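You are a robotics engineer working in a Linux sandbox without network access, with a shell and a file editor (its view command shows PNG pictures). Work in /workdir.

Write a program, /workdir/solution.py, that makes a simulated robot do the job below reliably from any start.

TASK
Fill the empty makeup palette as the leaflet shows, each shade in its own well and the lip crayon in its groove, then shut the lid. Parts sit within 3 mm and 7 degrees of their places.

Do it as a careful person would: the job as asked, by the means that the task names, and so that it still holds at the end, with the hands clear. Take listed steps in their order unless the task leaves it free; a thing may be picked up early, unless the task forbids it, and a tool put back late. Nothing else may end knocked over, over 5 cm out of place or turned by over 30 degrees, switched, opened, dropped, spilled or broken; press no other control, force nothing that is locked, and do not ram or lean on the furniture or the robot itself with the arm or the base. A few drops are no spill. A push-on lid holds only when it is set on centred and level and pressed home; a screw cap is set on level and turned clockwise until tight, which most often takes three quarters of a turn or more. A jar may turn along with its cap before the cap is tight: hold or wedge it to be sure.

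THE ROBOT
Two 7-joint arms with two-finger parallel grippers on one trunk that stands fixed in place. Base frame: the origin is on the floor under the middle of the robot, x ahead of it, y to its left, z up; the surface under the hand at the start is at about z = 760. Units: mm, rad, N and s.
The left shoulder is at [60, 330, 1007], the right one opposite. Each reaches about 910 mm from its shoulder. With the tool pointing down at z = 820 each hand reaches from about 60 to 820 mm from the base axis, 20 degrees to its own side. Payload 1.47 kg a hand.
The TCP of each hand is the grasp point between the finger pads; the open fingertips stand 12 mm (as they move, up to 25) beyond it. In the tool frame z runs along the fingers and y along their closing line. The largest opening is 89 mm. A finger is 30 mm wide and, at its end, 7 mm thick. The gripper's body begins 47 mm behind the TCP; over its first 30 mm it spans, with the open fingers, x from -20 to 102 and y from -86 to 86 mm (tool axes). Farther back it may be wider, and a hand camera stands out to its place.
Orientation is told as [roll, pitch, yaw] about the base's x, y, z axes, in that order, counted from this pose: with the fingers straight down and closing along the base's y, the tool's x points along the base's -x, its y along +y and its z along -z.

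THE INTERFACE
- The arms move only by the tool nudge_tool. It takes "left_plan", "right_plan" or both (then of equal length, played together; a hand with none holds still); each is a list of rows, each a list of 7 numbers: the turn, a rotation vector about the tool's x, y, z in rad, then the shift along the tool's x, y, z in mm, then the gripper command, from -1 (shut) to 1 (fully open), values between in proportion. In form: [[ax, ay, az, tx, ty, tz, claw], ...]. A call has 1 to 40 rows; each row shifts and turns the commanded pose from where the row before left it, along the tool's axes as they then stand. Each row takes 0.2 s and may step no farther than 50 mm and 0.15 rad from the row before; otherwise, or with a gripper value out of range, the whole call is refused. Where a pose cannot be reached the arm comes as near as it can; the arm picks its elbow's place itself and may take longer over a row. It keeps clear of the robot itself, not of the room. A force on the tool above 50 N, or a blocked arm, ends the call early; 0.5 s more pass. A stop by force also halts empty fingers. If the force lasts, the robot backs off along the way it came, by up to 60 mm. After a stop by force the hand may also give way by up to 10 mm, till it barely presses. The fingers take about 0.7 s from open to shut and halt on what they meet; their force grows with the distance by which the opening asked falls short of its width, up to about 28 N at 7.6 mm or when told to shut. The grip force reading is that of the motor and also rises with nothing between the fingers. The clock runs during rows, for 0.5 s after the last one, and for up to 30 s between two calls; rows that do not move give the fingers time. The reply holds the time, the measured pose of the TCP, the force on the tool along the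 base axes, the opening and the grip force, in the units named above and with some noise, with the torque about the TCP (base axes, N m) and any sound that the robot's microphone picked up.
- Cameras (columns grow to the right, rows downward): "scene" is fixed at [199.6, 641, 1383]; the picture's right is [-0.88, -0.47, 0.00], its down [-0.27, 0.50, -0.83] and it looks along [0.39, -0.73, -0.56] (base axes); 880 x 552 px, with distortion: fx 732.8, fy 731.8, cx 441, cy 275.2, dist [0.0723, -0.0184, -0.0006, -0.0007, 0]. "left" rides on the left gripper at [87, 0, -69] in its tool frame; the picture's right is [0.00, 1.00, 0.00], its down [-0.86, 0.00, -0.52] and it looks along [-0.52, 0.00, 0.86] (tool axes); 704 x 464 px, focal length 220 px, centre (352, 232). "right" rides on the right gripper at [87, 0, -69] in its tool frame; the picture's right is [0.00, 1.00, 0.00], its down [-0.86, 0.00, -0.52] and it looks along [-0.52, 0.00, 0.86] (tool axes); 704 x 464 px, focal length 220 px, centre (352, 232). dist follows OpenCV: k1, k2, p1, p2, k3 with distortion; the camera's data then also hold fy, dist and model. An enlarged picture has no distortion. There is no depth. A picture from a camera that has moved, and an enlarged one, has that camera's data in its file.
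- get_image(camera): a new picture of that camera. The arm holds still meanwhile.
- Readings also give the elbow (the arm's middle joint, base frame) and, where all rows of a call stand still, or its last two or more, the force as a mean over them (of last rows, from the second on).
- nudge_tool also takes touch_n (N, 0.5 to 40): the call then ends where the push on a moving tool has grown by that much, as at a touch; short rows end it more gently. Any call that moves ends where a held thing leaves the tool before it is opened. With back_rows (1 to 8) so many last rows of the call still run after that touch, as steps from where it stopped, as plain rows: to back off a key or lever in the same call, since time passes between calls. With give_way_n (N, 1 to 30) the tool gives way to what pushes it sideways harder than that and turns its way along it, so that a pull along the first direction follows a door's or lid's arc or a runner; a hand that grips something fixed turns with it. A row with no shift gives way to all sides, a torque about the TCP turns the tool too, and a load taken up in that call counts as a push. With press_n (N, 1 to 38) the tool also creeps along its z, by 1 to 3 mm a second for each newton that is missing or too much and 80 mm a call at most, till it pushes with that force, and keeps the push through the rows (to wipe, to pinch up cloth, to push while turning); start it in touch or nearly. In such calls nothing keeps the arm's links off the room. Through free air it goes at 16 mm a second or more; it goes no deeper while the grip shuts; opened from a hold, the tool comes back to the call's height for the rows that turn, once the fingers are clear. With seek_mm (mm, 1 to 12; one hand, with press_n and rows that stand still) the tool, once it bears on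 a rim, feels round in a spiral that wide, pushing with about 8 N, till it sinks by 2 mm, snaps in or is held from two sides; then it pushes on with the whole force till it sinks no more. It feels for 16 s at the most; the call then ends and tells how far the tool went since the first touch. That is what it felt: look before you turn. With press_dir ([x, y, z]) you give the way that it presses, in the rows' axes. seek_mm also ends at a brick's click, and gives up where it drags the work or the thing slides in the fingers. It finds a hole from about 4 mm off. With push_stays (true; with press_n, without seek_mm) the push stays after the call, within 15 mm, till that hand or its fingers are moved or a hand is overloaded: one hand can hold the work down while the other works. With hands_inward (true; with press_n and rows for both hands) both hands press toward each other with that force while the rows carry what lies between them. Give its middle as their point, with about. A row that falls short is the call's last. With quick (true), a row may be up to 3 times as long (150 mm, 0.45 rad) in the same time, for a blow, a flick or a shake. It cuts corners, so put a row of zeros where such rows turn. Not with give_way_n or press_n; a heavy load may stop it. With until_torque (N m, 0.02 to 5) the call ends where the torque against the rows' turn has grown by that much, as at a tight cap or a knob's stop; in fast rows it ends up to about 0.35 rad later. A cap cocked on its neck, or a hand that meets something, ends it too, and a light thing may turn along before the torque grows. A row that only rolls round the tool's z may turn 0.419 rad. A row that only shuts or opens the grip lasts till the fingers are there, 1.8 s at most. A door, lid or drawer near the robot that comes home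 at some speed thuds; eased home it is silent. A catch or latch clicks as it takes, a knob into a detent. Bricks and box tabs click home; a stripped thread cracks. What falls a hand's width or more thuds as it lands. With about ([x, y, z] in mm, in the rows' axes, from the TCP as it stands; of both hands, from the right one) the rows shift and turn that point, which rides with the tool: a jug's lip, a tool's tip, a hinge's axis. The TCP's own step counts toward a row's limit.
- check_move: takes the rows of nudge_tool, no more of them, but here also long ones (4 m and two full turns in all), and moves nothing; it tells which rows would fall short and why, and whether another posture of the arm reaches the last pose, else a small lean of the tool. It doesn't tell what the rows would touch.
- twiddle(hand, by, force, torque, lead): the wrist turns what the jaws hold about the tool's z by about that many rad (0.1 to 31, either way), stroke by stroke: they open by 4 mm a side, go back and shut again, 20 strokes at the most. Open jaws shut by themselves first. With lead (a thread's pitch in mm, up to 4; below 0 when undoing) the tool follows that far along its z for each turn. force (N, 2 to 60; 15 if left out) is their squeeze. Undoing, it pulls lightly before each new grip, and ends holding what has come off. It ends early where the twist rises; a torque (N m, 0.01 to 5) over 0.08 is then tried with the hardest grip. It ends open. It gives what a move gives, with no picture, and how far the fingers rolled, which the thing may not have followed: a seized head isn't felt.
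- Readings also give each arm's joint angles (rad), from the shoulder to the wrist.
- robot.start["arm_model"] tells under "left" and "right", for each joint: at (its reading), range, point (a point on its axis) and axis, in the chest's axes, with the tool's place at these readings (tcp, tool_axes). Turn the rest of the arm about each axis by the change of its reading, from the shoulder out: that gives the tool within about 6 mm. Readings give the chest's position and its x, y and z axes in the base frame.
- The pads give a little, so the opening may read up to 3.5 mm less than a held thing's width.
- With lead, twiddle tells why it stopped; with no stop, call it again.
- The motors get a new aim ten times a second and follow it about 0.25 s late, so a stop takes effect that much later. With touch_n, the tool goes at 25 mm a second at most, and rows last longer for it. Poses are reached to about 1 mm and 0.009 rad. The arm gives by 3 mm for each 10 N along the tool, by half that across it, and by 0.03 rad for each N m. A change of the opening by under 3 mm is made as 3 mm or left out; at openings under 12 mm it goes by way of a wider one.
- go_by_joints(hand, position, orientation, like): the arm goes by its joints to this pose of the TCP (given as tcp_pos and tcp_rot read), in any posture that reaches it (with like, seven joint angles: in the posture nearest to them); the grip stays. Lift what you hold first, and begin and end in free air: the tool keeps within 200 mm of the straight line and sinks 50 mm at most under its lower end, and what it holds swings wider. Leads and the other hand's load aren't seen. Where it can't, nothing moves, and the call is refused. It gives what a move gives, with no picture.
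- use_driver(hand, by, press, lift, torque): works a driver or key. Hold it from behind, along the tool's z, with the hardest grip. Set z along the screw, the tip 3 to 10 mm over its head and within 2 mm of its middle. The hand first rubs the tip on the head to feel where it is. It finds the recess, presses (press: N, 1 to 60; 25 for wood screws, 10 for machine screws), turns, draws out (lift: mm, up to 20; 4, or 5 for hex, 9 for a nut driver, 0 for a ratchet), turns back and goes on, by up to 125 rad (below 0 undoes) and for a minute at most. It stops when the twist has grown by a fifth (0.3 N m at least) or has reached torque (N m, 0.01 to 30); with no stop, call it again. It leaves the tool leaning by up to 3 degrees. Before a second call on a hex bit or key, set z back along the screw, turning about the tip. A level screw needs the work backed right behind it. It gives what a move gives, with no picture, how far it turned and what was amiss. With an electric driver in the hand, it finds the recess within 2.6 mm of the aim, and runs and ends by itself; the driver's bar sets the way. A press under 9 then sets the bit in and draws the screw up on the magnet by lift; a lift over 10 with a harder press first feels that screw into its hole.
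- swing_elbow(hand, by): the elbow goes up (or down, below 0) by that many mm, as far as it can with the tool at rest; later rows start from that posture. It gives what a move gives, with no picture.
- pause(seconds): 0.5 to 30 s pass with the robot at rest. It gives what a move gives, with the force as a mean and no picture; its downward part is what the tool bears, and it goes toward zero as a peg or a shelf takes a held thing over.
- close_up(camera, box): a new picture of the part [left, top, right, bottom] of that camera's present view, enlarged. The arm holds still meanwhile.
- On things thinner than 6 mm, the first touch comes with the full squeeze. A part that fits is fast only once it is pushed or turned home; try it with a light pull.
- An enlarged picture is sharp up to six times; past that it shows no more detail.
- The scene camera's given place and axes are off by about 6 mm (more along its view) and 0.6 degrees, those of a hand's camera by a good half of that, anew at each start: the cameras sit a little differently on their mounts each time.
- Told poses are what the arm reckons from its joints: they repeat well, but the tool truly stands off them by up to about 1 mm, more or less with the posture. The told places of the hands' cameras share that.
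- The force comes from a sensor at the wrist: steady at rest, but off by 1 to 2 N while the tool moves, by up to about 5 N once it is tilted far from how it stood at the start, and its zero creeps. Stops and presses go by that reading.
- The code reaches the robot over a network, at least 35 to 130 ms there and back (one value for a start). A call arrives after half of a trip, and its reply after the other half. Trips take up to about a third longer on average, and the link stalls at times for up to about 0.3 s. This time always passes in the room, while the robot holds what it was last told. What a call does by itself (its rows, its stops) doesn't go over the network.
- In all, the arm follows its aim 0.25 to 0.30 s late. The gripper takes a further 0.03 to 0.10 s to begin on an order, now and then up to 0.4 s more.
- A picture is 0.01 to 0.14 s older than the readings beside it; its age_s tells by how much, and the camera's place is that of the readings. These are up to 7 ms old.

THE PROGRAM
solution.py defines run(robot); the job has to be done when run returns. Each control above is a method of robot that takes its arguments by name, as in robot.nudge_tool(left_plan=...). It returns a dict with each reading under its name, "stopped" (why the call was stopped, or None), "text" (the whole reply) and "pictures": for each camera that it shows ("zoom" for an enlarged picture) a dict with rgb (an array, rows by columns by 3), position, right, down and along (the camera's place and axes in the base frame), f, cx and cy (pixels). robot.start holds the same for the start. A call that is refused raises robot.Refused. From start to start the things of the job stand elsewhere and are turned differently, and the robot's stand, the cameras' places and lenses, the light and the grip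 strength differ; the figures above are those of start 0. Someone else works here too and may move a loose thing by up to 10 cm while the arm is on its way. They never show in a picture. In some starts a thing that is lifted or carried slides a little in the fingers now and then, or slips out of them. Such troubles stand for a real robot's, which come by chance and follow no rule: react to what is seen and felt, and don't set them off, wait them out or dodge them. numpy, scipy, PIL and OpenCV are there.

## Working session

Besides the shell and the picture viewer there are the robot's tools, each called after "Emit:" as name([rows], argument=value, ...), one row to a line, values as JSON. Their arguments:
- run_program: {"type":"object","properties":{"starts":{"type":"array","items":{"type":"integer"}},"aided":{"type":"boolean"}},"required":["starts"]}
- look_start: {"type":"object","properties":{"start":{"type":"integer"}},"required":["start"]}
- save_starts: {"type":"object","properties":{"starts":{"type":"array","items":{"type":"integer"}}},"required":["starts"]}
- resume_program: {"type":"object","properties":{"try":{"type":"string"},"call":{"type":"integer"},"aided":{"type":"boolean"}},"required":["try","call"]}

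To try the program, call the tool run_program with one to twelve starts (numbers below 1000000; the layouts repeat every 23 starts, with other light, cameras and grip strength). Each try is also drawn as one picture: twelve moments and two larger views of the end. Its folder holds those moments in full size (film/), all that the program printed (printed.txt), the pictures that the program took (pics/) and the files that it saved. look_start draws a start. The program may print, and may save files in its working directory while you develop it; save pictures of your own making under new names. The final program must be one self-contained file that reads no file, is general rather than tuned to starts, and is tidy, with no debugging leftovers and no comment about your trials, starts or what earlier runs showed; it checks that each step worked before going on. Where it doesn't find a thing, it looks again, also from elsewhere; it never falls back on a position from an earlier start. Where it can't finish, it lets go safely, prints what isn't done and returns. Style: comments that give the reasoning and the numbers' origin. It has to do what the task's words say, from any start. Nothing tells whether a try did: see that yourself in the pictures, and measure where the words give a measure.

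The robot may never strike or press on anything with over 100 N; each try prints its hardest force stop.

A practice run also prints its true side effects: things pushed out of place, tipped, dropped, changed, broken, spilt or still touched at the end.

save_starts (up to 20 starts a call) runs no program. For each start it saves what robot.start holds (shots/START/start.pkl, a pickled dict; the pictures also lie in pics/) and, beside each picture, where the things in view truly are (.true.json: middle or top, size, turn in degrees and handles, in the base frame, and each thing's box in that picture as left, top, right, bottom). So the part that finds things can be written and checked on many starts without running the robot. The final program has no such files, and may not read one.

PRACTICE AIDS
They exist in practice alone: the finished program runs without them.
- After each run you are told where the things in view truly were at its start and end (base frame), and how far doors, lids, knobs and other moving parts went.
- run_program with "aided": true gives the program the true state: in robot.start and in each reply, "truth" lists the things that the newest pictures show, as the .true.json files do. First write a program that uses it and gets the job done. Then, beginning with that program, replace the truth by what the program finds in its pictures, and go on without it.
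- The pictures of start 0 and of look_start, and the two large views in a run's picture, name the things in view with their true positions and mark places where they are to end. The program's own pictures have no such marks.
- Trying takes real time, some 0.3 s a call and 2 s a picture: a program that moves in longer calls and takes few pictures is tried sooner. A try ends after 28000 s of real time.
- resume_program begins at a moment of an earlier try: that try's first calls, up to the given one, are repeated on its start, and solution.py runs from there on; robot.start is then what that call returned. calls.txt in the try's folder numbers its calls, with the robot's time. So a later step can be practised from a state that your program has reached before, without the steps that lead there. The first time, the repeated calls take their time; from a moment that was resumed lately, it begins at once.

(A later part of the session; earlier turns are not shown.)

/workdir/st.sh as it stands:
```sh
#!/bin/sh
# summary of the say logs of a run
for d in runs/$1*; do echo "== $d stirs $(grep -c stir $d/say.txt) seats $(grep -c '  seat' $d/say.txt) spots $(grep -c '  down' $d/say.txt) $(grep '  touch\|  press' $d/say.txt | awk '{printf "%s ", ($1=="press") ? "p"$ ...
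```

```bash
cd /workdir && cat src/g_scene.py; cat src/z_dev.py
```

```text
# ---------------------------------------------------------------------------------------------
# What is known of the table, and getting to know it
# ---------------------------------------------------------------------------------------------

HIGH = 965.0            # from here the fingertips pass 20 mm over the upright lid's tab
SAME_SHADE = 0.4        # a pan and its drawing differ by less
NEAR_ITS_PLACE = (8, 8, 0.7, 0.004, 0.004, 0.05)    # the palette slides easily, but stays level


class Scene:
    def __init__(self, robot):
        self.robot = robot
        self.arms = {hand: Arm(robot, hand) for hand in SIDE}
        self.case = self.leaflet = None
        self.lid = LID_OPEN
        self.shades = None      # the shade that belongs in each well
        self.loose = []         # the parts that lie about or are held
        self.seated = {}        # the part in each filled well

    def deck(self, margin=0.0):
        return Solid(self.case, (-CASE_HALF[0], -CASE_HALF[1], BOARD - DECK), (*CASE_HALF, 0), margin)

    def on_deck(self, part):
        return self.deck().distances(part.pose[None, :3, 3] - 7 * EZ)[0] < 16 and part.pose[2, 3] > DECK - 3

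    def lid_solids(self, angle, margin):
        pose = lid_pose(self.case, angle)
        return [Solid(pose, (-LID_LENGTH, -CASE_HALF[1], 0), (0, CASE_HALF[1], LID_THICKNESS), margin),
                Solid(pose, (-LID_LENGTH - TAB_LENGTH, -TAB_HALF, 0), (-LID_LENGTH, TAB_HALF, LID_THICKNESS), margin)]

    def solids(self, without=(), margin=1.0, lid=None):
        """All that is in the way. The margins cover what isn't known of each thing and of the hand."""
        solids = [Solid(np.eye(4), (0, -900, TABLE - 50), (1200, 900, TABLE))]
        if self.case is not None:
            solids.append(self.deck(margin - 1))
            if "lid" not in without:
                solids += self.lid_solids(self.lid if lid is None else lid, margin + 3)
        if self.leaflet is not None:
            solids.append(Solid(self.leaflet, *LEAFLET_BOX, margin + 3))
        solids += [Solid.of_part(WELLS[well][0], seat_of(self.case, well), margin) for well in self.seated]
        return solids + [Solid.of_part(part.kind, part.pose, margin) for part in self.loose if part not in without]

    def follow(self, arm, goal):
        """Go to a stance by a clear way."""
        points = hand_points(arm.opening)
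        if arm.part is not None:
            points = np.vstack([hand_points(breadth(arm.part.kind)), apply(arm.held, part_points(arm.part.kind))])
        route = find_route(arm.hand, arm.aim, goal, points, self.solids(without=[arm.part], margin=4))
        if route is None:
            raise Trouble(f"there is no clear way for the {arm.hand} hand")
        arm.travel(route, 45 if arm.part is None else 30)

    def park(self, arm):
        """Put a hand high and out at its own side."""
        place = np.array([400, 440 * SIDE[arm.hand], 1020.0])
        if np.linalg.norm(arm.aim[:3] - place) > 10:
            middle = middle_yaw(arm.hand, place)
            self.follow(arm, np.r_[place, middle + np.clip(arm.aim[3] - middle, -2.6, 2.6), 0, 0])

    def go(self, arm, pose):
        """Go to a pose by a clear way, with the other hand out of it."""
        for other in self.arms.values():
            # Only near its shoulder can an arm bring a wound-up elbow back on top.
            if other is not arm or (arm.splay > 1.3 and arm.part is None):
                self.park(other)
        self.follow(arm, stance_of(arm.hand, pose))

    def overlook(self, point, zoom, offset=(20, 0), z=HIGH, yaw=0.0, pitch=0.0, hands=tuple(SIDE)):
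        """A picture of a point from about `offset` beside it. The camera rides 87 mm behind the tool."""
        options = []
        for hand, back, turned, lean in itertools.product(hands, (-50, 0, 50, 100), (0, 0.3, 0.6, 0.9), (0, 0.2, 0.4)):
            place = np.array([point[0] + offset[0] - back, point[1] + offset[1], z])
            sideways = np.cross(unit((place - SHOULDER[hand]) * (1, 1, 0)), EZ)
            axes = turn(lean * sideways) @ turn((yaw + turned) * SIDE[hand] * EZ) @ turn(pitch * EY) @ DOWN
            stance = stance_of(hand, frame(place, axes))
            # The hand stays with its camera toward the robot, so that it needn't spin between pictures.
            spin = abs(stance[3] - (yaw + turned) * SIDE[hand]) > 1
            awkward = abs(back) / 40 + turned + 4 * lean + crossing(hand, place) / 100 + 10 * spin
            cost = strain(hand, stance)[0] + awkward
            options.append((cost, hand, stance))
        for cost, hand, stance in sorted(options, key=lambda option: option[0]):
            arm = self.arms[hand]
            if np.isfinite(cost) and room_round(stance, hand_points(arm.opening), self.solids())[0] >= AMPLE:
                self.go(arm, poses_of(stance)[0])
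                return arm.look(point, zoom)
        raise Trouble("there is no place to look from")

    def find_case(self):
        """Find the palette anywhere on the table."""
        def views():
            if self.case is None:
                yield from (arm.first_view for arm in self.arms.values())
            else:
                yield self.overlook(self.case[:3, 3], 1.5, offset=(-20, 0), z=1000)
            for x, y in ((620, 0), (680, -120), (680, 120), (520, -120), (520, 120)):
                yield self.overlook((x, y, DECK), 1.3, offset=(-60, 0), z=1000)

        # A palette that is nearly full looks much the same from both sides, but it won't have turned far.
        angles = np.radians(np.arange(0, 360, 4))
        if self.seated:
            angles = yaw_of(self.case) + np.radians(np.arange(-60, 61, 4))
        for view in views():
            rough = search_case(view, self.seated, angles)
            pose = fit_case(view, rough, self.seated, (20, 20, 5, 0.01, 0.01, 0.3))
            if pose is not None:
                self.case = level(*pose[:2, 3], DECK, yaw_of(pose))
                return
        raise Trouble("the palette isn't in sight")

    def track_case(self, view, filled, hiding=()):
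        """The palette's pose as this close picture shows it, or None."""
        above = [part for part in self.loose if part.pose[2, 3] > DECK + 4]
        hiding = [*hiding, *(Solid.of_part(part.kind, part.pose, 1.0) for part in above)]
        pose = fit_case(view, self.case, filled, NEAR_ITS_PLACE, (8, 5, 3, 2, 1.2, 1.0), hiding)
        if pose is None:
            say("   no case")
            return None
        say("   case", *diff(self.case, pose))
        self.case = level(*pose[:2, 3], DECK, yaw_of(pose))
        return level(*pose[:3, 3], yaw_of(pose))

    def find_lid(self):
        """Measure how far the lid stands open. From a little to one side its frame isn't seen edge-on."""
        for offset in ((-20, -90), (-20, 90), (-90, -30), (50, 30)):
            angle = lid_angle(self.overlook(apply(self.case, (80, 0, 70)), 1.5, offset, z=1030), self.case)
            if angle is not None:
                self.lid = angle
                return
        raise Trouble("the lid isn't seen to stand open")

    def calibrate_cameras(self):
        """Look at the palette from three places with each hand, one of them with the hand turned."""
        sightings = {hand: [] for hand in SIDE}
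        for hand, side in SIDE.items():
            for offset, z, yaw in (((-20, 130), 1000, 0), ((-20, -30), 1000, 0), ((0, 10), HIGH, 1.5),
                                   ((-40, 60), HIGH, 0.8), ((20, 60), HIGH, 1.2)):
                if len(sightings[hand]) < 3:
                    view = self.overlook(self.case[:3, 3], 2.0, (offset[0], offset[1] * side), z, yaw, hands=[hand])
                    rough = search_case(view, (), yaw_of(self.case) + np.radians((-3, 0, 3)))
                    pose = fit_case(view, rough, (), (20, 20, 10, 0.03, 0.03, 0.1))
                    if pose is not None:
                        sightings[hand].append((view.told, inverse(view.pose) @ pose))
            if len(sightings[hand]) < 3:
                raise Trouble("the palette isn't where it was")
        case, mounts, worst = calibrate(sightings, self.case)
        say("  calibrated", worst)
        if worst > 3:   # twice what the arms' own error explains
            raise Trouble("the palette moved between the pictures")
        self.case = case
        for hand, mount in mounts.items():
            self.arms[hand].mount = mount

    def read_leaflet(self):
        """Read the leaflet behind the palette. From high up the lid's glass doesn't mirror the table."""
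        behind = self.case[:3, 3] + (170, 0, 70)
        best = None
        for hand, offset, z in (("right", (-190, -20), 1040), ("right", (-150, -70), 1060), ("left", (-190, 10), 1040),
                                ("right", (-230, -120), 1000), ("left", (-150, 90), 1080)):
            place = search_drawing(self.overlook(behind, 1.8, offset, z, pitch=-0.35, hands=[hand]), self.case)
            reading = read_drawing(self.arms[hand].look(place, 5), place)
            say("  leaflet", reading and reading[0], reading and reading[1][:3, 3] - self.case[:3, 3])
            best = max(filter(None, (best, reading)), key=lambda found: found[0], default=None)
            if best and best[0] > 0.88:     # with less, the lid's frame covers one edge of the drawing
                break
        if best is None:
            raise Trouble("the leaflet can't be read")
        _, self.leaflet, colours = best
        self.shades = [shade(colour) for colour in colours] + [np.zeros(2)]

    def match(self, parts, wells):
        """Share parts out among wells, all at once. Gives {well: (part, how far off its shade is)}."""
        costs = np.array([[np.square(part.shade - self.shades[well]).sum() * (0.25 if part.burnt else 1)
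                           + 100 * (part.kind != WELLS[well][0]) for well in wells] for part in parts])
        pairs = zip(*linear_sum_assignment(costs.reshape(len(parts), len(wells))))
        return {wells[j]: (parts[i], np.sqrt(costs[i, j])) for i, j in pairs if costs[i, j] < 100}

    def empty_wells(self):
        return [well for well in range(len(WELLS)) if well not in self.seated]

    def allotted(self):
        """The loose part that belongs in each empty well."""
        return {well: part for well, (part, _) in self.match(self.loose, self.empty_wells()).items()}

    def all_found(self):
        wells = self.empty_wells()
        return sum(off < SAME_SHADE for _, off in self.match(self.loose, wells).values()) == len(wells)

    def note(self, found):
        """Add a sighting to what is known."""
        if any(np.linalg.norm(found.pose[:3, 3] - seat_of(self.case, well)[:3, 3]) < 8 for well in self.seated):
            return
        if not TABLE + 2 < found.pose[2, 3] < DECK + 30 or tilt_of(found.pose) > 0.8:
            return
        for part in self.loose:
            if part.kind == found.kind and (gap(part.pose, found.pose) < 14 or part.kind == "crayon"):
                return part.absorb(found)
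        self.loose.append(found)

    def look_at(self, part):
        """Look at a part from above. Gives whether it still lies about there."""
        for offset in ((20, 0), (-30, 40), (70, -40)):
            view = self.overlook(part.pose[:3, 3], 3.3, offset)
            seen = fit_part(view, part.kind, part.pose, hiding=[self.deck()])
            if seen is not None and seen.may_be(part):
                part.absorb(seen)
                return True
        return False

    def scan(self, near=None):
        """Look for loose parts patch by patch; with `near`, nearest first and no longer than needed.

        A pan's silver line shows from about 3 pixels a mm on, which makes a patch 110 by 170 mm.
        Each round covers more ground, from other places.
        """
        rounds = (((-168, -56, 56), (-252, -84, 84, 252), (20, 0)),
                  ((-220, -110, 0, 110), (-336, -168, 0, 168, 336), (-30, 40)),
                  ((-168, -56, 56, 168), (-420, -252, -84, 84, 252, 420), (70, -40)))
        for xs, ys, offset in rounds:
            patches = [self.case[:2, 3] + (x, y) for i, y in enumerate(ys) for x in xs[::(-1) ** i]]
            if near is not None:
                patches.sort(key=lambda patch: np.linalg.norm((patch - near[:2]) / (110, 170)))
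            for patch in patches:
                view = self.overlook((*patch, BOARD + 10), 3.3, offset)
                found = search_pans(view, patch, (66, 95))
                if all(part.kind != "crayon" for part in (*self.loose, *self.seated.values())):
                    rough = rough_crayon(view, patch, (66, 95))
                    if rough is not None:
                        found.append(best_seen([fit_crayon(self.overlook(rough[:3, 3], 3.3, offset), rough)]))
                for part in filter(None, found):
                    self.note(part)
                if near is not None and self.all_found():
                    return
            say("  round done", {w: round(float(o), 2) for w, (_, o) in sorted(self.match(self.loose, self.empty_wells()).items())}, len(self.loose))
            if self.all_found():
                return
            near = self.case[:3, 3] if near is None else near


# ---- development only ----
LOG = []
_look, _fit_part, _fit_case, _search_pans, _run, _lid_angle = Arm.look, fit_part, fit_case, search_pans, run, lid_angle
_count = [0]


def diff(a, b):
    e = inverse(a) @ b
    return e[:3, 3], np.degrees(turn_vector(e[:3, :3]))


def news(reply, options):
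    items = ["    stop: " + reply["stopped"][:110]] if reply["stopped"] and "touch_n" not in options else []
    return items + [f"    {line} {reply['time']}" for line in reply["text"].splitlines() if "heard" in line]


def say(*items):
    if not items:
        return
    with open("say.txt", "a") as file:
        print(*(np.round(item, 2) if isinstance(item, (float, np.ndarray, np.floating)) else item for item in items), file=file)


def _dev_look(self, point, zoom):
    close_up, got = self.robot.close_up, {}

    class Spy:
        def close_up(_, **k):
            got.update(close_up(**k))
            return got
    robot, self.robot = self.robot, Spy()
    try:
        view = _look(self, point, zoom)
    finally:
        self.robot = robot
    view.info = dict(index=_count[0], hand=self.hand, mount=self.mount, tcp=self.pose, width=self.width, truth=got.get("truth"), time=self.reply["time"])
    _count[0] += 1
    return view


def _plain(solids):
    return [(s.pose, s.half, s.margin, s.cylinder) for s in solids]


def _caller():
    import sys
    return sys._getframe(2).f_code.co_name + "/" + sys._getframe(3).f_code.co_name


def fit_part(view, kind, rough, spread=ANYHOW, hiding=()):
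    r = _fit_part(view, kind, rough, spread, hiding)
    LOG.append(dict(what="part", by=_caller(), view=getattr(view, "info", None), kind=kind, rough=rough, spread=spread, hiding=_plain(hiding),
                    result=r and (r.pose, r.quality, r.colours[0])))
    return r


def fit_case(view, rough, filled=(), spread=LYING, reaches=(10, 7, 4, 2, 1.2), hiding=()):
    r = _fit_case(view, rough, filled, spread, reaches, hiding)
    LOG.append(dict(what="case", by=_caller(), view=getattr(view, "info", None), rough=rough, filled=list(filled), spread=spread, reaches=reaches,
                    hiding=_plain(hiding), result=r))
    return r


def search_pans(view, middle, half):
    r = _search_pans(view, middle, half)
    LOG.append(dict(what="search", by=_caller(), view=view.info, middle=middle, half=half, result=[(p.kind, p.pose, p.quality, p.colours[0]) for p in r]))
    return r


def lid_angle(view, case):
    r = _lid_angle(view, case)
    LOG.append(dict(what="lid", by=_caller(), view=view.info, case=case, result=r))
    return r


def run(robot):
    import pickle
    np.set_printoptions(suppress=True, precision=2, linewidth=200)
    Arm.look = _dev_look
    try:
        _run(robot)
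    finally:
        pickle.dump(LOG, open("dump.pkl", "wb"))
```

```bash
cd /workdir && cat src/h_job.py
```

```text
# ---------------------------------------------------------------------------------------------
# The job
# ---------------------------------------------------------------------------------------------

IN_FINGERS = (1.0, 10, 5, 0.3, 0.02, 0.02)      # a held part can only slide and turn between the pads
IN_WELL = (3, 3, 0.5, 0.005, 0.005, 0.1)        # a seated one is level
NO_LID = -1.5   # fingers this far below a shut lid's top are halfway to the parts under it
EASY = 6.0      # a move that costs more is compared with going by way of a spot on the board


def sits(kind, seat, pose):
    """Whether both ends of a part lie where they do on its well's floor. On the rim it is 6 mm higher."""
    ends = np.outer((-1, 1), EY) * HALF[kind][1] + LINE_Z * EZ
    return np.linalg.norm(apply(pose, ends) - apply(seat, ends), axis=1).max() < 2.4


class Job(Scene):
    def __init__(self, robot):
        super().__init__(robot)
        self.upset = False      # whether the last step went wrong
        self.handled = None     # the part that the last step was about
        self.why = None         # what last went wrong

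    def miss(self, part, near):
        """Forget where a part was, and search for it."""
        self.loose.remove(part)
        self.scan(near[:3, 3])

    def take(self, part, move):
        """Pick a part up. Gives False if it lies otherwise than planned for, and must be planned for anew."""
        arm, kind = self.arms[move.hand], part.kind
        self.handled, part.pose = part, move.source
        arm.opening = move.opening
        lookout = above_take(taking(kind, move.source, move.grip))
        self.go(arm, lookout)
        view = arm.look(part.pose[:3, 3], 1.8 if kind == "crayon" else 3.5)
        seen = fit_part(view, kind, part.pose, hiding=[self.deck(), *arm.fingers()])
        if seen is not None and seen.may_be(part):
            part.absorb(seen)
            # Depth is the least sure. What lies neither in a well nor on top of something can't be above the board.
            sight, excess = part.pose[:3, 3] - view.eye, part.pose[2, 3] - BOARD - HALF[kind][2]
            if 0 < excess < 7 and not self.on_deck(part):
                part.pose = shifted(part.pose, -excess * sight / sight[2])
        elif self.look_at(part):    # the lid may hide it from the hand that is about to take it
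            say("  hidden")
            self.go(arm, lookout)
        else:
            say("  not there")
            self.miss(part, part.pose)
            return False
        say("  take", move.hand, part.pose[:3, 3], "change", *diff(move.source, part.pose), seen and seen.quality)
        tool = taking(kind, part.pose, move.grip)
        hover = above_take(tool)
        solids = self.solids(without=[part], margin=0.3)
        cost = approach_cost(arm.hand, tool, hover, arm.opening, solids)
        if np.isinf(cost) or np.linalg.norm((part.pose - move.source)[:3, 3]) > 8:
            return False

        arm.creep(shifted(tool, 0.35 * (hover - tool)[:3, 3]), 10)
        arm.creep(tool, 3, touch_n=5)
        if arm.pose[2, 3] - tool[2, 3] > 3:
            raise Trouble("the fingers met something on the way down")
        arm.open_to(0)
        if not arm.grips(kind):
            say("  width", arm.width)
            arm.open_to(move.opening)
            raise Trouble("the grip missed")
        arm.part, arm.held, arm.taken_at = part, inverse(tool) @ part.pose, arm.pose
        # It is lifted straight up where there is room, so that it falls back onto its place if it slips.
        overhead = shifted(tool, TAKE_HOVER * EZ)
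        if np.isfinite(approach_cost(arm.hand, tool, overhead, breadth(kind), solids)):
            hover = overhead
        if arm.creep(hover, 12):
            raise Trouble("the part slipped out")
        return True

    def measure_over_well(self, arm, well):
        """Measure the held part and the palette in one picture. Gives the palette's pose as the arm sees it."""
        kind, pose = arm.part.kind, arm.pose @ arm.held
        view = arm.look((pose[:3, 3] + seat_of(self.case, well)[:3, 3]) / 2, 1.9 if kind == "crayon" else 2.4)
        # Next to the pads its outline may lie in deep shade or in glare; then the rest has to do.
        seen = fit_part(view, kind, pose, IN_FINGERS) or fit_part(view, kind, pose, IN_FINGERS, arm.fingers())
        if seen is None:
            raise Trouble("the part doesn't show in the fingers")
        say("  held", *diff(pose, seen.pose), seen.quality)
        arm.part.absorb(seen)
        arm.held = inverse(arm.pose) @ seen.pose
        if self.allotted().get(well) is not arm.part:
            raise Trouble("seen close up, the pan is of another shade")
        case = self.track_case(view, self.seated, arm.fingers())
        if case is None:
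            raise Trouble("the palette isn't where it was")
        return case

    @staticmethod
    def sink(arm, seated, lowest):
        """Lower the tool toward the pose at which its part is seated, as far as `lowest`. Gives whether it went in."""
        # Each halt on the way down tells more about how far the arm stays behind its aim.
        for height, step in ((10, 8), (5, 3), (1.5, 2)):
            if arm.creep(shifted(seated, (WELL_DEPTH + height) * EZ), step):
                raise Trouble("the part slipped out")
        arm.creep(lowest, 1.2, touch_n=3)
        say("   in", (arm.pose - seated)[:3, 3], "drop", (lowest - seated)[2, 3])
        # The play is hardly more than the arm's own error, so a part often lands on the rim, where the tool
        # reads 4 to 5 mm high. Stirred there, it sinks till it is on the floor or the fingertips are on the deck.
        below = seated[2, 3] + 2
        for radius in (1.2, 2.2):
            if arm.pose[2, 3] > below and arm.grips(arm.part.kind):
                arm.press(3, stir=radius)
                say("   stir", (arm.pose - seated)[:3, 3], arm.reading("force"))
                below = max(below, lowest[2, 3] + 0.3)
        return arm.pose[2, 3] <= below or not arm.grips(arm.part.kind)

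    def insert(self, arm, well, place):
        """Lower the held part into its well; `place` is its pose there in the palette's frame."""
        kind = arm.part.kind
        for _ in range(3):
            hover = above_set(self.case @ place @ inverse(arm.held))
            if kind == "crayon":    # it would hide its groove from the camera, so it waits a little beside it
                hover = min((shifted(hover, aside * self.case[:3, 0]) for aside in (-16, 16)),
                            key=lambda pose: strain(arm.hand, stance_of(arm.hand, pose))[0])
            self.go(arm, hover)
            arm.rest()
            seat = self.measure_over_well(arm, well) @ place
            tool = seat @ inverse(arm.held)
            lowest = lifted_clear(tool, kind, seat[2, 3] + WELL_DEPTH - HALF[kind][2])
            width = breadth(kind) + RELEASE_OPENING
            solids = self.solids(without=[arm.part], margin=0.3)
            if (lowest[2, 3] - tool[2, 3] > WELL_DEPTH - 0.5
                    or np.isinf(approach_cost(arm.hand, shifted(lowest, EZ), above_set(lowest), width, solids))):
                raise Trouble("the part has slid too far in the fingers")
            if self.sink(arm, tool, lowest):
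                return
            arm.creep(shifted(arm.pose, 12 * EZ), 6)
        raise Trouble("the part doesn't go into its well")

    @staticmethod
    def let_go(arm):
        part = arm.part
        part.pose = arm.pose @ arm.held
        arm.open_to(breadth(part.kind) + RELEASE_OPENING)
        arm.part = None
        arm.creep(shifted(arm.pose, SET_HOVER * EZ), 10)

    def check_seat(self, part, well):
        """Count a part as seated or as loose. Seen aslant, one that stands too high shows out of place."""
        self.handled, seen = part, None
        place = seat_of(self.case, well)[:3, 3]
        inward = 1 if place[1] < 0 else -1
        for x, y in ((-90, 0), (-70, 70)) if part.kind == "crayon" else ((20, 160), (-70, -90)):
            view = self.overlook(place, 3.6, (x, y * inward))
            case = self.track_case(view, {*self.seated, well})
            if case is None:
                continue
            seat = min(twins(part.kind, seat_of(case, well)), key=lambda twin: np.abs(twin - part.pose).sum())
            # Height and tilt are less surely seen than whether the whole outline fits at the floor's height.
            for spread, least in ((IN_WELL, 2.55), (ANYHOW, WELL_SEEN)):
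                seen = fit_part(view, part.kind, seat, spread, [self.deck()])
                say("  seat", well, *((*diff(seat, seen.pose), seen.quality) if seen else ()))
                if seen is not None and seen.quality > least and sits(part.kind, seat, seen.pose):
                    part.absorb(seen)
                    if well not in self.seated:
                        self.loose.remove(part)
                        self.seated[well] = part
                    return
        if case is None:
            raise Trouble("the palette isn't where it was")
        if self.seated.pop(well, None):
            self.loose.append(part)
        if seen is None:
            raise Trouble("the part doesn't show in its well")
        part.absorb(seen)

    def set_down(self, arm, tool):
        """Lower the held part by touch, and let it go."""
        self.go(arm, above_set(tool))
        for force in (4, 7):    # the force reading may jump as the arm sets off
            if arm.grips(arm.part.kind) and arm.pose[2, 3] - tool[2, 3] > 3:
                arm.creep(shifted(tool, -EZ), 2.5, touch_n=force)
        say("  down", (arm.pose - tool)[:3, 3], arm.reading("force"))
        self.let_go(arm)

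    def by_way_of_a_spot(self, part, well):
        """(whole cost, first move) of setting a part on the board, from where a hand can bring it to its well."""
        seat = seat_of(self.case, well)
        view = self.overlook(self.case[:3, 3] - (80, 0, 14), 1.15, offset=(-20, 0), z=1000)
        points, room = bare_board(view, self.case)
        now = self.solids(without=[part])
        then = self.solids(without=[part, *filter(self.on_deck, self.loose)], lid=LID_OPEN)
        spots = []
        for row, column in np.argwhere(room[::5, ::5] > (13 if part.kind == "crayon" else 24)) * 5:
            for yaw in (0, np.pi / 4, np.pi / 2, -np.pi / 4) if part.kind == "crayon" else (0,):
                pose = level(*points[row, column, :2], BOARD + 7, yaw)
                line = apply(pose, np.outer(np.linspace(-1, 1, 7) * (HALF[part.kind][1] - HALF[part.kind][0]), EY))
                cells = np.clip(((line - points[0, 0])[:, :2] / 2).round().astype(int), 0, np.subtract(room.shape, 1))
                if room[tuple(cells.T)].min() > 13:
                    way = gap(pose, part.pose) + gap(pose, seat)
                    spots.append((way / 100 + (pose[0, 3] - self.case[0, 3] + abs(pose[1, 3]) / 2) / 50
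                                  - min(room[row, column], 35) / 5, pose))
        best, tried = (np.inf, NO_MOVE), []
        for _, pose in sorted(spots, key=lambda spot: spot[0]):
            if best[0] < 3 or len(tried) >= (10 if np.isfinite(best[0]) else 40):
                break
            if any(gap(pose, other) < 25 and abs(yaw_of(pose) - yaw_of(other)) < 0.1 for other in tried):
                continue
            tried.append(pose)
            second = best_move(part.kind, pose, seat, then)
            if second.cost < best[0]:
                first = best_move(part.kind, part.pose, pose, now)
                if first.cost + second.cost < best[0]:
                    best = (first.cost + second.cost, first)
        return best

    def set_aside(self, part, well, below=np.inf):
        """Move a part to a better spot on the board, if that can be done for less than a cost."""
        cost, move = self.by_way_of_a_spot(part, well)
        say("  by spot", cost, move.hand, None if move.target is None else move.target[:3, 3])
        if cost < below and self.take(part, move):
            self.set_down(self.arms[move.hand], move.target @ move.grip)
            if not self.look_at(part):
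                raise Trouble("the part doesn't show where it was set down")
        return cost < below

    def fill(self, well):
        """One step toward filling a well: bring its part there, or clear the way for that."""
        allotted = self.allotted()
        if well not in allotted:
            self.scan(near=self.case[:3, 3])
            if well not in self.allotted():
                raise Missing("its part isn't found")
            return
        part, seat = allotted[well], seat_of(self.case, well)
        say("well", well, part.pose[:3, 3], part.shade - self.shades[well], part.burnt, self.arms["left"].reply["time"], self.arms["right"].reply["time"])
        for w, other in allotted.items():
            if np.linalg.norm((other.pose - seat_of(self.case, w))[:3, 3]) < 4:
                self.check_seat(other, w)
                if w in self.seated:
                    return
        self.handled = part
        others = {w: other for w, other in allotted.items() if w != well}
        for w, other in others.items():
            if self.on_deck(other) and self.set_aside(other, w):
                return
        if not can_take(part.kind, part.pose, self.solids(without=[part], lid=LID_OPEN)):
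            if can_take(part.kind, part.pose, self.solids(without=[part], lid=LID_UPRIGHT)):
                self.swing_lid(LID_UPRIGHT)     # it lies under the open lid
                blocker = well
            else:
                blocker = min(others, key=lambda w: gap(others[w].pose, part.pose), default=well)
            if gap(allotted[blocker].pose, part.pose) > 90 or not self.set_aside(allotted[blocker], blocker):
                raise Trouble("its part can't be reached")
            return
        self.swing_lid(LID_OPEN)
        move = best_move(part.kind, part.pose, seat, self.solids(without=[part]))
        say("  direct", move.cost, move.hand, move.opening)
        if move.cost > EASY and self.set_aside(part, well, below=move.cost - 2):
            return
        if move is NO_MOVE:
            raise Trouble("its part can't be brought to its well")
        arm, place = self.arms[move.hand], inverse(self.case) @ move.target
        if self.take(part, move):
            self.insert(arm, well, place)
            self.let_go(arm)
            self.check_seat(part, well)

    def inspect(self):
        """Look at every filled well once more: a later part or a slip may have upset it."""
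        parts = dict(self.seated)
        for well, part in parts.items():
            self.check_seat(part, well)
        for well, (part, _) in self.match(list(parts.values()), list(parts)).items():
            if part is not parts[well] and well in self.seated:
                say("  wrong shade in", well)
                self.loose.append(self.seated.pop(well))

    def push_lid(self, to):
        """Push the lid with shut fingers along its arc, as far toward this angle as it gives way."""
        _, hand, stances = lid_path(self.case, self.lid, to, self.solids(without=["lid"]))
        if hand is None:
            raise Trouble("the lid can't be reached")
        say("lid", hand, stances[0], stances[-1])
        arm = self.arms[hand]
        arm.open_to(0)
        self.go(arm, poses_of(stances[0])[0])
        arm.play(stances[1:], touch_n=6)    # the lid takes about 2 N
        reached = np.linalg.norm((stances - arm.aim)[:, :3], axis=1).argmin()
        say("  swung", reached, len(stances), arm.reading("force"))
        arm.move(stances[max(reached - 3, 0)], 10)
        self.lid += (to - self.lid) * reached / (len(stances) - 1)

    def swing_lid(self, to):
        if abs(to - self.lid) > 0.1:
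            self.push_lid(to)
            self.find_lid()
            if abs(to - self.lid) > 0.1:
                raise Trouble("the lid didn't follow the fingers")

    @staticmethod
    def press_lid(arm, shut, force):
        """Come down on the lid till it clicks or bears this force. `shut` is the stance on a shut lid.

        Gives the height over that: about 1 mm if the lid is shut, 6 on the catch, below 0 with no lid there.
        """
        arm.clicked, unloaded = False, np.array(arm.reading("force"))
        arm.move(shut, 2, touch_n=2.5)
        # Each 2 mm adds 3.5 N through the arm's give. A press by force would strike the lid as the catch
        # gives way; this one eases off.
        for _ in range(25):
            height = arm.pose[2, 3] - shut[2]
            say("  press", height, arm.reading("force"), arm.clicked)
            if arm.clicked or np.linalg.norm(arm.reading("force") - unloaded) > force or height < NO_LID:
                break
            arm.move(arm.aim - np.r_[2 * EZ, 0, 0, 0], 3)
        arm.move(shut + np.r_[16 * EZ, 0, 0, 0], 6)
        return height

    def shut_lid(self):
        """Ease the lid over, press on its front edge until the catch takes, and feel whether it stays down."""
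        if self.lid > LID_FALLS:
            self.push_lid(0.3)      # any farther, and the fingers would reach down to the parts
        if self.lid > LID_FALLS:
            raise Trouble("the lid doesn't give way")
        self.lid = 0.0
        spot = apply(self.case, (-CASE_HALF[0] + 8, 0, LID_THICKNESS))
        _, hand, stances = easiest_path(
            self.case, lambda axes: [frame(spot + z * EZ - tips_of(axes, 0.5).mean(0), axes) for z in (50, 0)],
            self.solids(without=["lid"]))
        if hand is None:
            raise Trouble("the lid can't be reached")
        say("lid press", hand, stances[1])
        arm = self.arms[hand]
        arm.open_to(0)
        self.go(arm, poses_of(stances[0])[0])
        self.press_lid(arm, stances[1], 43)     # a catch takes up to 35 N at the tab, which has more leverage
        height = self.press_lid(arm, stances[1], 3)
        arm.move(stances[0], 15)
        if height < NO_LID:
            self.lid = LID_OPEN
            raise Trouble("the lid hasn't come down")
        if height > 4.2:
            raise Trouble("the catch hasn't taken")

    def empty_hands(self):
        """Put back what a hand still holds, and bring the hands up."""
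        for arm in self.arms.values():
            if arm.part is not None and arm.grips(arm.part.kind):
                self.set_down(arm, arm.taken_at)
            elif arm.part is not None:
                arm.part.pose, arm.part = arm.pose @ arm.held, None
            if arm.pose[2, 3] < DECK + 30:
                arm.creep(shifted(arm.pose, SET_HOVER * EZ), 10)

    def recover(self):
        """After a step went wrong, look again at all that it may have changed."""
        self.empty_hands()
        if self.case is not None:
            self.find_case()
        if self.shades is not None and self.lid > LID_FALLS:
            self.find_lid()
        part = self.handled
        if part in self.loose:
            part.pose = level(*part.pose[:2, 3], min(part.pose[2, 3], DECK + 7), yaw_of(part.pose))
            if not self.look_at(part):
                self.miss(part, part.pose)
        self.upset = False

    def persist(self, step, done=lambda: True, tries=4):
        """Repeat a step until it is done. Gives whether it is."""
        for _ in range(tries):
            try:
                if self.upset:
                    self.recover()
                step()
                if done():
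                    return True
            except (Trouble, self.robot.Refused) as trouble:
                say("TROUBLE", trouble)
                self.upset, self.why = True, trouble
                if isinstance(trouble, Missing):
                    break
        return False

    def run(self):
        """Do the job. Gives what is left undone, or None."""
        for step in (self.find_case, self.calibrate_cameras, self.read_leaflet, self.find_lid, self.scan):
            if not self.persist(step):
                return "the palette isn't filled and its lid isn't shut"
        say("case", self.case[:3, 3], np.degrees(yaw_of(self.case)), [a.mount[:3, 3] for a in self.arms.values()])
        for _ in range(2):
            for well in self.empty_wells():
                self.persist(lambda: well in self.seated or self.fill(well), lambda: well in self.seated, tries=8)
            if self.persist(self.inspect) and not self.empty_wells():
                return None if self.persist(self.shut_lid, tries=6) else "the lid isn't shut"
        return f"wells {self.empty_wells()} aren't filled, and the lid is left open"

    def withdraw(self):
        self.empty_hands()
        for arm in self.arms.values():
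            self.park(arm)


def run(robot):
    job = Job(robot)
    undone = job.run()
    if undone:
        print(f"Not done: {undone} (the last trouble: {job.why}).")
    job.upset = False
    if not job.persist(job.withdraw):
        print("Not done: the hands aren't withdrawn.")
```

Emit:
run_program(starts=[87])

```text
start 87: the program ran to its end; ended at 681 s after 449 calls; force stops 0; side effects: none; picture: runs/050_start87/film.png
truly, at the start (base frame, mm): refill case middle [608.0, -108.0, 773.0], turned 89.0 degrees; eyeshadow refill middle [505.0, -254.0, 773.0], turned 18.0 degrees; eyeshadow refill middle [436.0, 0.0, 773.0], turned 167.0 degrees; eyeshadow refill middle [486.0, -361.0, 773.0], turned 180.0 degrees; eyeshadow refill middle [545.0, 83.0, 773.0], turned -173.0 degrees; eyeshadow refill middle [642.0, -269.0, 773.0], turned -90.0 degrees; eyeshadow refill middle [413.0, 60.0, 772.0], turned 133.0 degrees; eyeshadow refill middle [479.0, 136.0, 773.0], turned 131.0 degrees; eyeshadow refill middle [657.0, -402.0, 767.0], turned -41.0 degrees; blush refill middle [488.0, 64.0, 773.0], turned -132.0 degrees; blush refill middle [424.0, -110.0, 773.0], turned -178.0 degrees; lip crayon middle [422.0, -228.0, 773.0], turned -86.0 degrees; refill case lid middle [500.0, -106.0, 833.0], turned to 120.0 degrees (shut 0.0, open 120.0); project board middle [552.0, -101.0, 765.0], turned -90.0 degrees; bangle middle [629.0, 238.0, 765.0], turned -79.0 degrees
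truly, at the end (base frame, mm): refill case middle [609.0, -108.0, 773.0], turned 89.0 degrees; eyeshadow refill middle [572.0, -196.0, 781.0], turned -1.0 degrees; eyeshadow refill middle [573.0, -153.0, 781.0], turned -1.0 degrees; eyeshadow refill middle [574.0, -112.0, 781.0], turned 179.0 degrees; eyeshadow refill middle [575.0, -70.0, 781.0], turned 179.0 degrees; eyeshadow refill middle [618.0, -197.0, 781.0], turned -91.0 degrees; eyeshadow refill middle [619.0, -154.0, 781.0], turned 178.0 degrees; eyeshadow refill middle [620.0, -113.0, 781.0], turned 89.0 degrees; eyeshadow refill middle [621.0, -71.0, 781.0], turned -1.0 degrees; blush refill middle [576.0, -22.0, 781.0], turned -74.0 degrees; blush refill middle [622.0, -24.0, 781.0], turned -135.0 degrees; lip crayon middle [654.0, -134.0, 781.0], turned -91.0 degrees; bangle middle [629.0, 238.0, 765.0], turned -79.0 degrees; swatch card middle [715.0, -560.0, 760.0], turned -84.0 degrees
truly, parts that move: refill case lid turns from 0 (shut) to 120 (open) degrees: 120 at the start, -0 to 120 on the way, -0 at the end; mirror light knob turns from 0 (shut) to 120 (open) degrees: 0 at the start, 0 to 0 on the way, 0 at the end; mirror head turns from 0 (shut) to 180 (open) degrees: 0 at the start, 0 to 0 on the way, 0 at the end
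```

View /workdir/runs/050_start87/film.png

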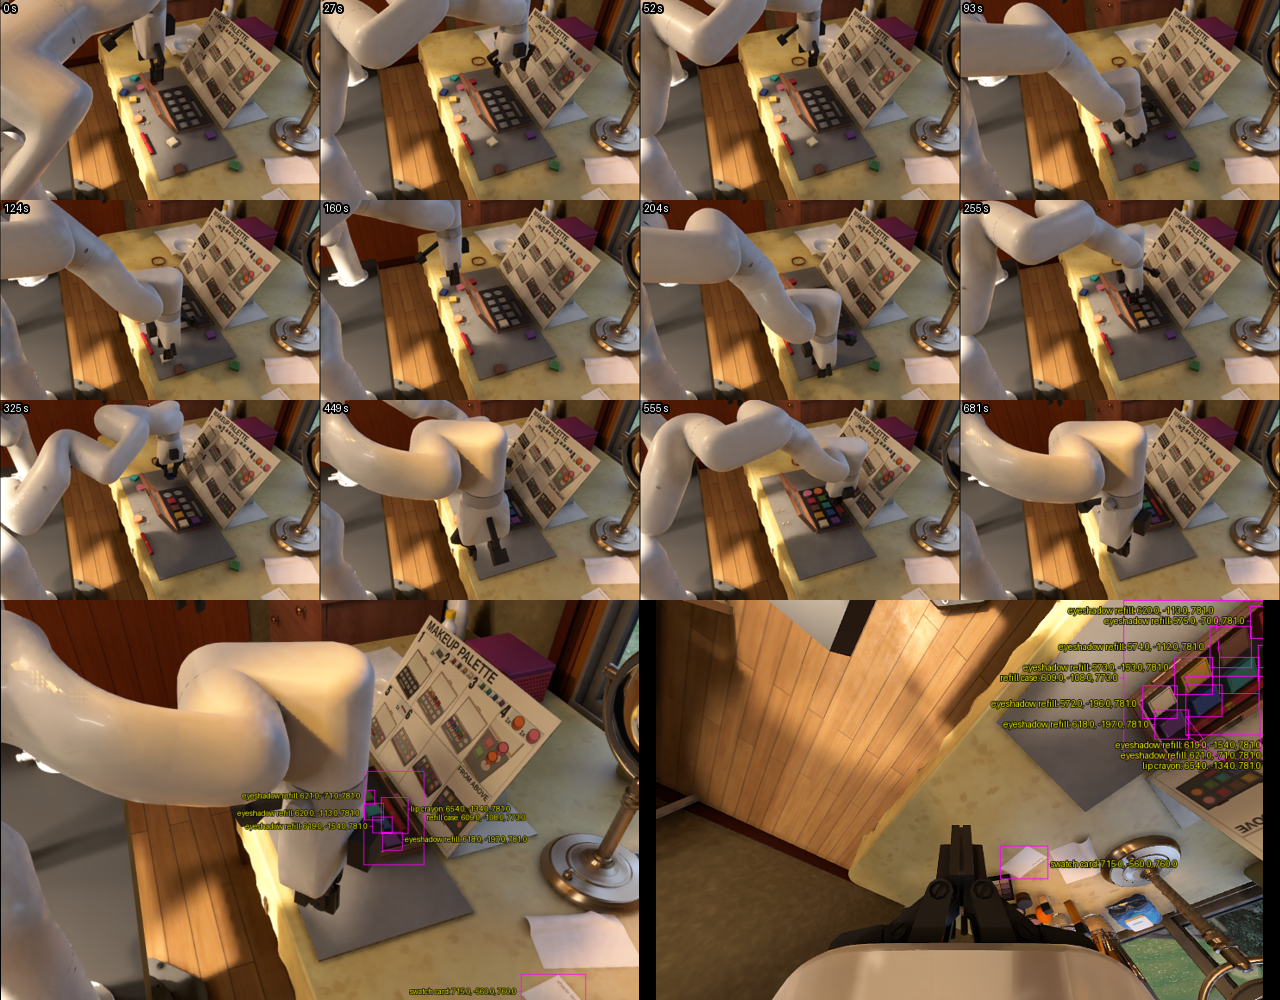

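```bash
cd /workdir && ./st.sh 050; cat runs/050_start87/printed.txt; cat runs/050_start87/say.txt | cut -c1-150 | tail -90
```

```text
== runs/050_start87 stirs 5 seats 22 spots 1 p1.6] p3.1] p4.5] p5.8] p5.7] p0.9] p3.3] 
  direct 1.09 right 42.0
  take right [ 642.42 -268.53  773.  ] change [0.53 1.46 0.73] [-0.23 -0.82 -0.1 ] 3.0
  held [ 0.08  0.01 -0.35] [0.05 0.14 0.15] 3.0
   case [-0.45 -0.97  0.2 ] [0.04 0.03 0.21]
   in [-0.16  0.46 -0.02] drop 0.0
   case [0.68 0.37 0.36] [ 0.28 -0.21 -0.05]
  seat 4 [ 0.4  -0.74 -0.06] [0.01 0.04 0.38] 3.0
well 5 [412.59  59.08 771.28] [ 0.03 -0.03] False 280.0 306.7
  direct 2.13 right 42.0
  take right [411.91  58.99 771.29] change [0.39 0.53 0.19] [ 0.6   0.01 -0.04] 3.0
  held [ 0.03 -0.41 -0.22] [-0.63  0.01 -0.03] 2.97
   case [-0.29  0.19 -0.39] [ 0.43  0.06 -0.1 ]
   in [ 0.18 -0.27  0.21] drop 0.0
   case [ 0.04 -0.12  0.23] [ 0.54 -0.24 -0.06]
  seat 5 [-0.34  0.01 -0.06] [-0.01 -0.03 -0.2 ] 3.0
well 6 [479.64 136.1  771.4 ] [-0.01  0.14] False 346.9 338.8
  direct 1.27 right 42.0
  take right [479.02 136.96 772.71] change [0.09 1.06 1.31] [-0.34 -0.02  0.52] 3.0
  held [ 0.32 -0.18  0.35] [ 0.26 -0.11  0.1 ] 2.98
   case [-0.51  0.21  0.16] [-0.19  0.03  0.26]
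   in [ 0.08  0.24 -0.28] drop 0.0
   case [ 0.73 -0.02  0.05] [ 0.41  0.11 -0.27]
  seat 6 [ 0.44 -0.98 -0.03] [0.03 0.03 0.25] 3.0
well 7 [ 657.42 -402.93  765.56] [0.04 0.07] False 387.0 379.1
  direct 1.26 right 42.0
  take right [ 657.95 -401.5   766.32] change [-0.55  1.44  0.73] [-0.45 -0.34 -0.02] 3.0
  held [ 0.25 -0.16 -0.51] [-0.02  0.05 -0.  ] 2.93
   case [-0.69 -0.19  0.05] [-0.15  0.01  0.22]
   in [-0.73  0.69  0.76] drop 0.0
   case [ 0.6   0.25 -0.21] [ 0.15 -0.01 -0.11]
  seat 7 [ 0.15 -1.14 -0.05] [ 0.02  0.04 -0.14] 2.97
well 8 [487.9   63.77 772.56] [0.13 0.17] False 421.2 413.5
  direct 1.73 left 48.0
  take left [487.54  64.44 773.  ] change [0.02 0.76 0.44] [-0.33 -0.25  0.  ] 2.98
  held [0.11 0.22 0.19] [ 0.96 -0.05  0.  ] 2.67
   case [ 0.08 -0.52 -0.41] [-0.02  0.08  0.19]
   in [0.23 0.29 0.64] drop 0.0
   case [-0.16  1.15 -0.48] [ 0.1  -0.06 -0.24]
  seat 8 [-0.04 -0.21  0.11] [ 0.01  0.05 -0.  ] 3.0
well 9 [ 424.48 -110.1   772.7 ] [-0.09  0.06] False 466.1 413.5
  direct 5.29 left 48.0
  take left [ 424.79 -109.33  773.  ] change [-0.77  0.32  0.3 ] [0.59 0.07 0.  ] 2.92
  held [-0.    0.25  0.23] [-0.14 -0.06  0.  ] 2.5
   case [ 1.73 -0.24  0.68] [-0.18  0.12 -0.66]
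   in [0.85 0.68 4.29] drop 0.0
   stir [ 0.65  0.18 -0.51] [0.2, 2.3, 2.4]
   case [-1.67 -0.03 -0.54] [-0.06 -0.13  0.61]
  seat 9 [ 0.39 -1.14  0.01] [-0.01 -0.    0.  ] 3.0
well 10 [ 421.78 -228.66  773.  ] [0. 0.] False 508.4 413.5
  direct 5.88 right 26.0
  take right [ 421.7  -229.27  772.3 ] change [ 0.23  0.6  -0.67] [-0.08  0.   -0.13] 2.89
  held [ 0.88 -0.17  0.42] [ 0.16  0.   -0.32] 2.54
   case [ 0.01 -0.6   0.14] [0.4  0.15 0.24]
   in [-1.11 -0.57  2.75] drop 2.54
   stir [-1.21 -0.27  1.85] [0.1, 1.0, 1.0]
   case [-0.61  0.56  0.01] [-0.06 -0.23  0.08]
  seat 10 [ 0.9  -0.72  0.2 ] [-0.01 -0.   -0.01] 3.0
   case [ 0.31 -0.51  0.83] [ 0.27 -0.18 -0.09]
  seat 0 [-0.97 -0.19 -0.06] [ 0.03 -0.02 -0.01] 3.0
   case [ 0.5  -0.42  0.98] [ 0.57 -0.21 -0.26]
  seat 1 [-0.76 -0.45 -0.13] [ 0.05 -0.07  0.12] 2.97
   case [-0.1   0.19  0.6 ] [ 0.51 -0.12 -0.02]
  seat 2 [-1.35 -0.2  -0.12] [ 0.04 -0.04  0.15] 2.97
   case [-0.31  0.7   0.06] [0.11 0.02 0.17]
  seat 3 [-0.92 -0.14 -0.06] [ 0.06 -0.01 -0.17] 2.97
   case [-0.59  0.8  -0.29] [ 0.07 -0.29  0.01]
  seat 4 [-0.07 -0.16 -0.01] [-0.01  0.03  0.3 ] 3.0
   case [ 1.03 -1.72  0.55] [ 0.62 -0.3  -0.29]
  seat 5 [-0.2   0.41 -0.09] [-0.01 -0.05  0.01] 3.0
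   case [-0.43  1.91 -0.28] [ 0.27 -0.08  0.19]
  seat 6 [ 0.02 -0.11 -0.04] [0.02 0.03 0.13] 3.0
   case [-0.12 -0.91 -0.32] [ 0.2  -0.1   0.04]
  seat 7 [-0.2  -1.18 -0.07] [0.02 0.04 0.03] 3.0
   case [ 0.07 -0.12 -0.06] [-0.01  0.07  0.14]
  seat 8 [-0.07 -0.21  0.06] [ 0.01  0.02 -0.  ] 3.0
   case [ 0.29  0.15 -0.41] [-0.03  0.01 -0.04]
  seat 9 [ 0.5  -1.08  0.02] [-0.02  0.    0.  ] 3.0
   case [-0.94 -0.   -0.24] [ 0.01 -0.23  0.1 ]
  seat 10 [ 0.92 -0.61  0.19] [-0.01 -0.    0.04] 3.0
lid right [ 438.16 -105.14  911.23   -0.02    0.     -0.  ] [ 627.79 -109.28  847.69   -0.02    0.     -0.  ]
  swung 46 47 [0.1, 0.7, 0.1]
lid press right [ 665.5  -110.1   816.26   -0.02    0.     -0.  ]
  press 7.74 [-0.2, 1.0, 1.6] False
  press 6.84 [-0.9, 0.4, 3.1] False
  press 6.34 [-0.8, 0.1, 4.5] False
  press 5.14 [-0.9, -0.2, 5.8] False
    heard: click 670.7
  press 2.64 [-0.7, 0.2, 5.7] True
  press 1.74 [-0.2, 0.8, 0.9] False
  press 1.74 [-1.2, 0.4, 3.3] False
```

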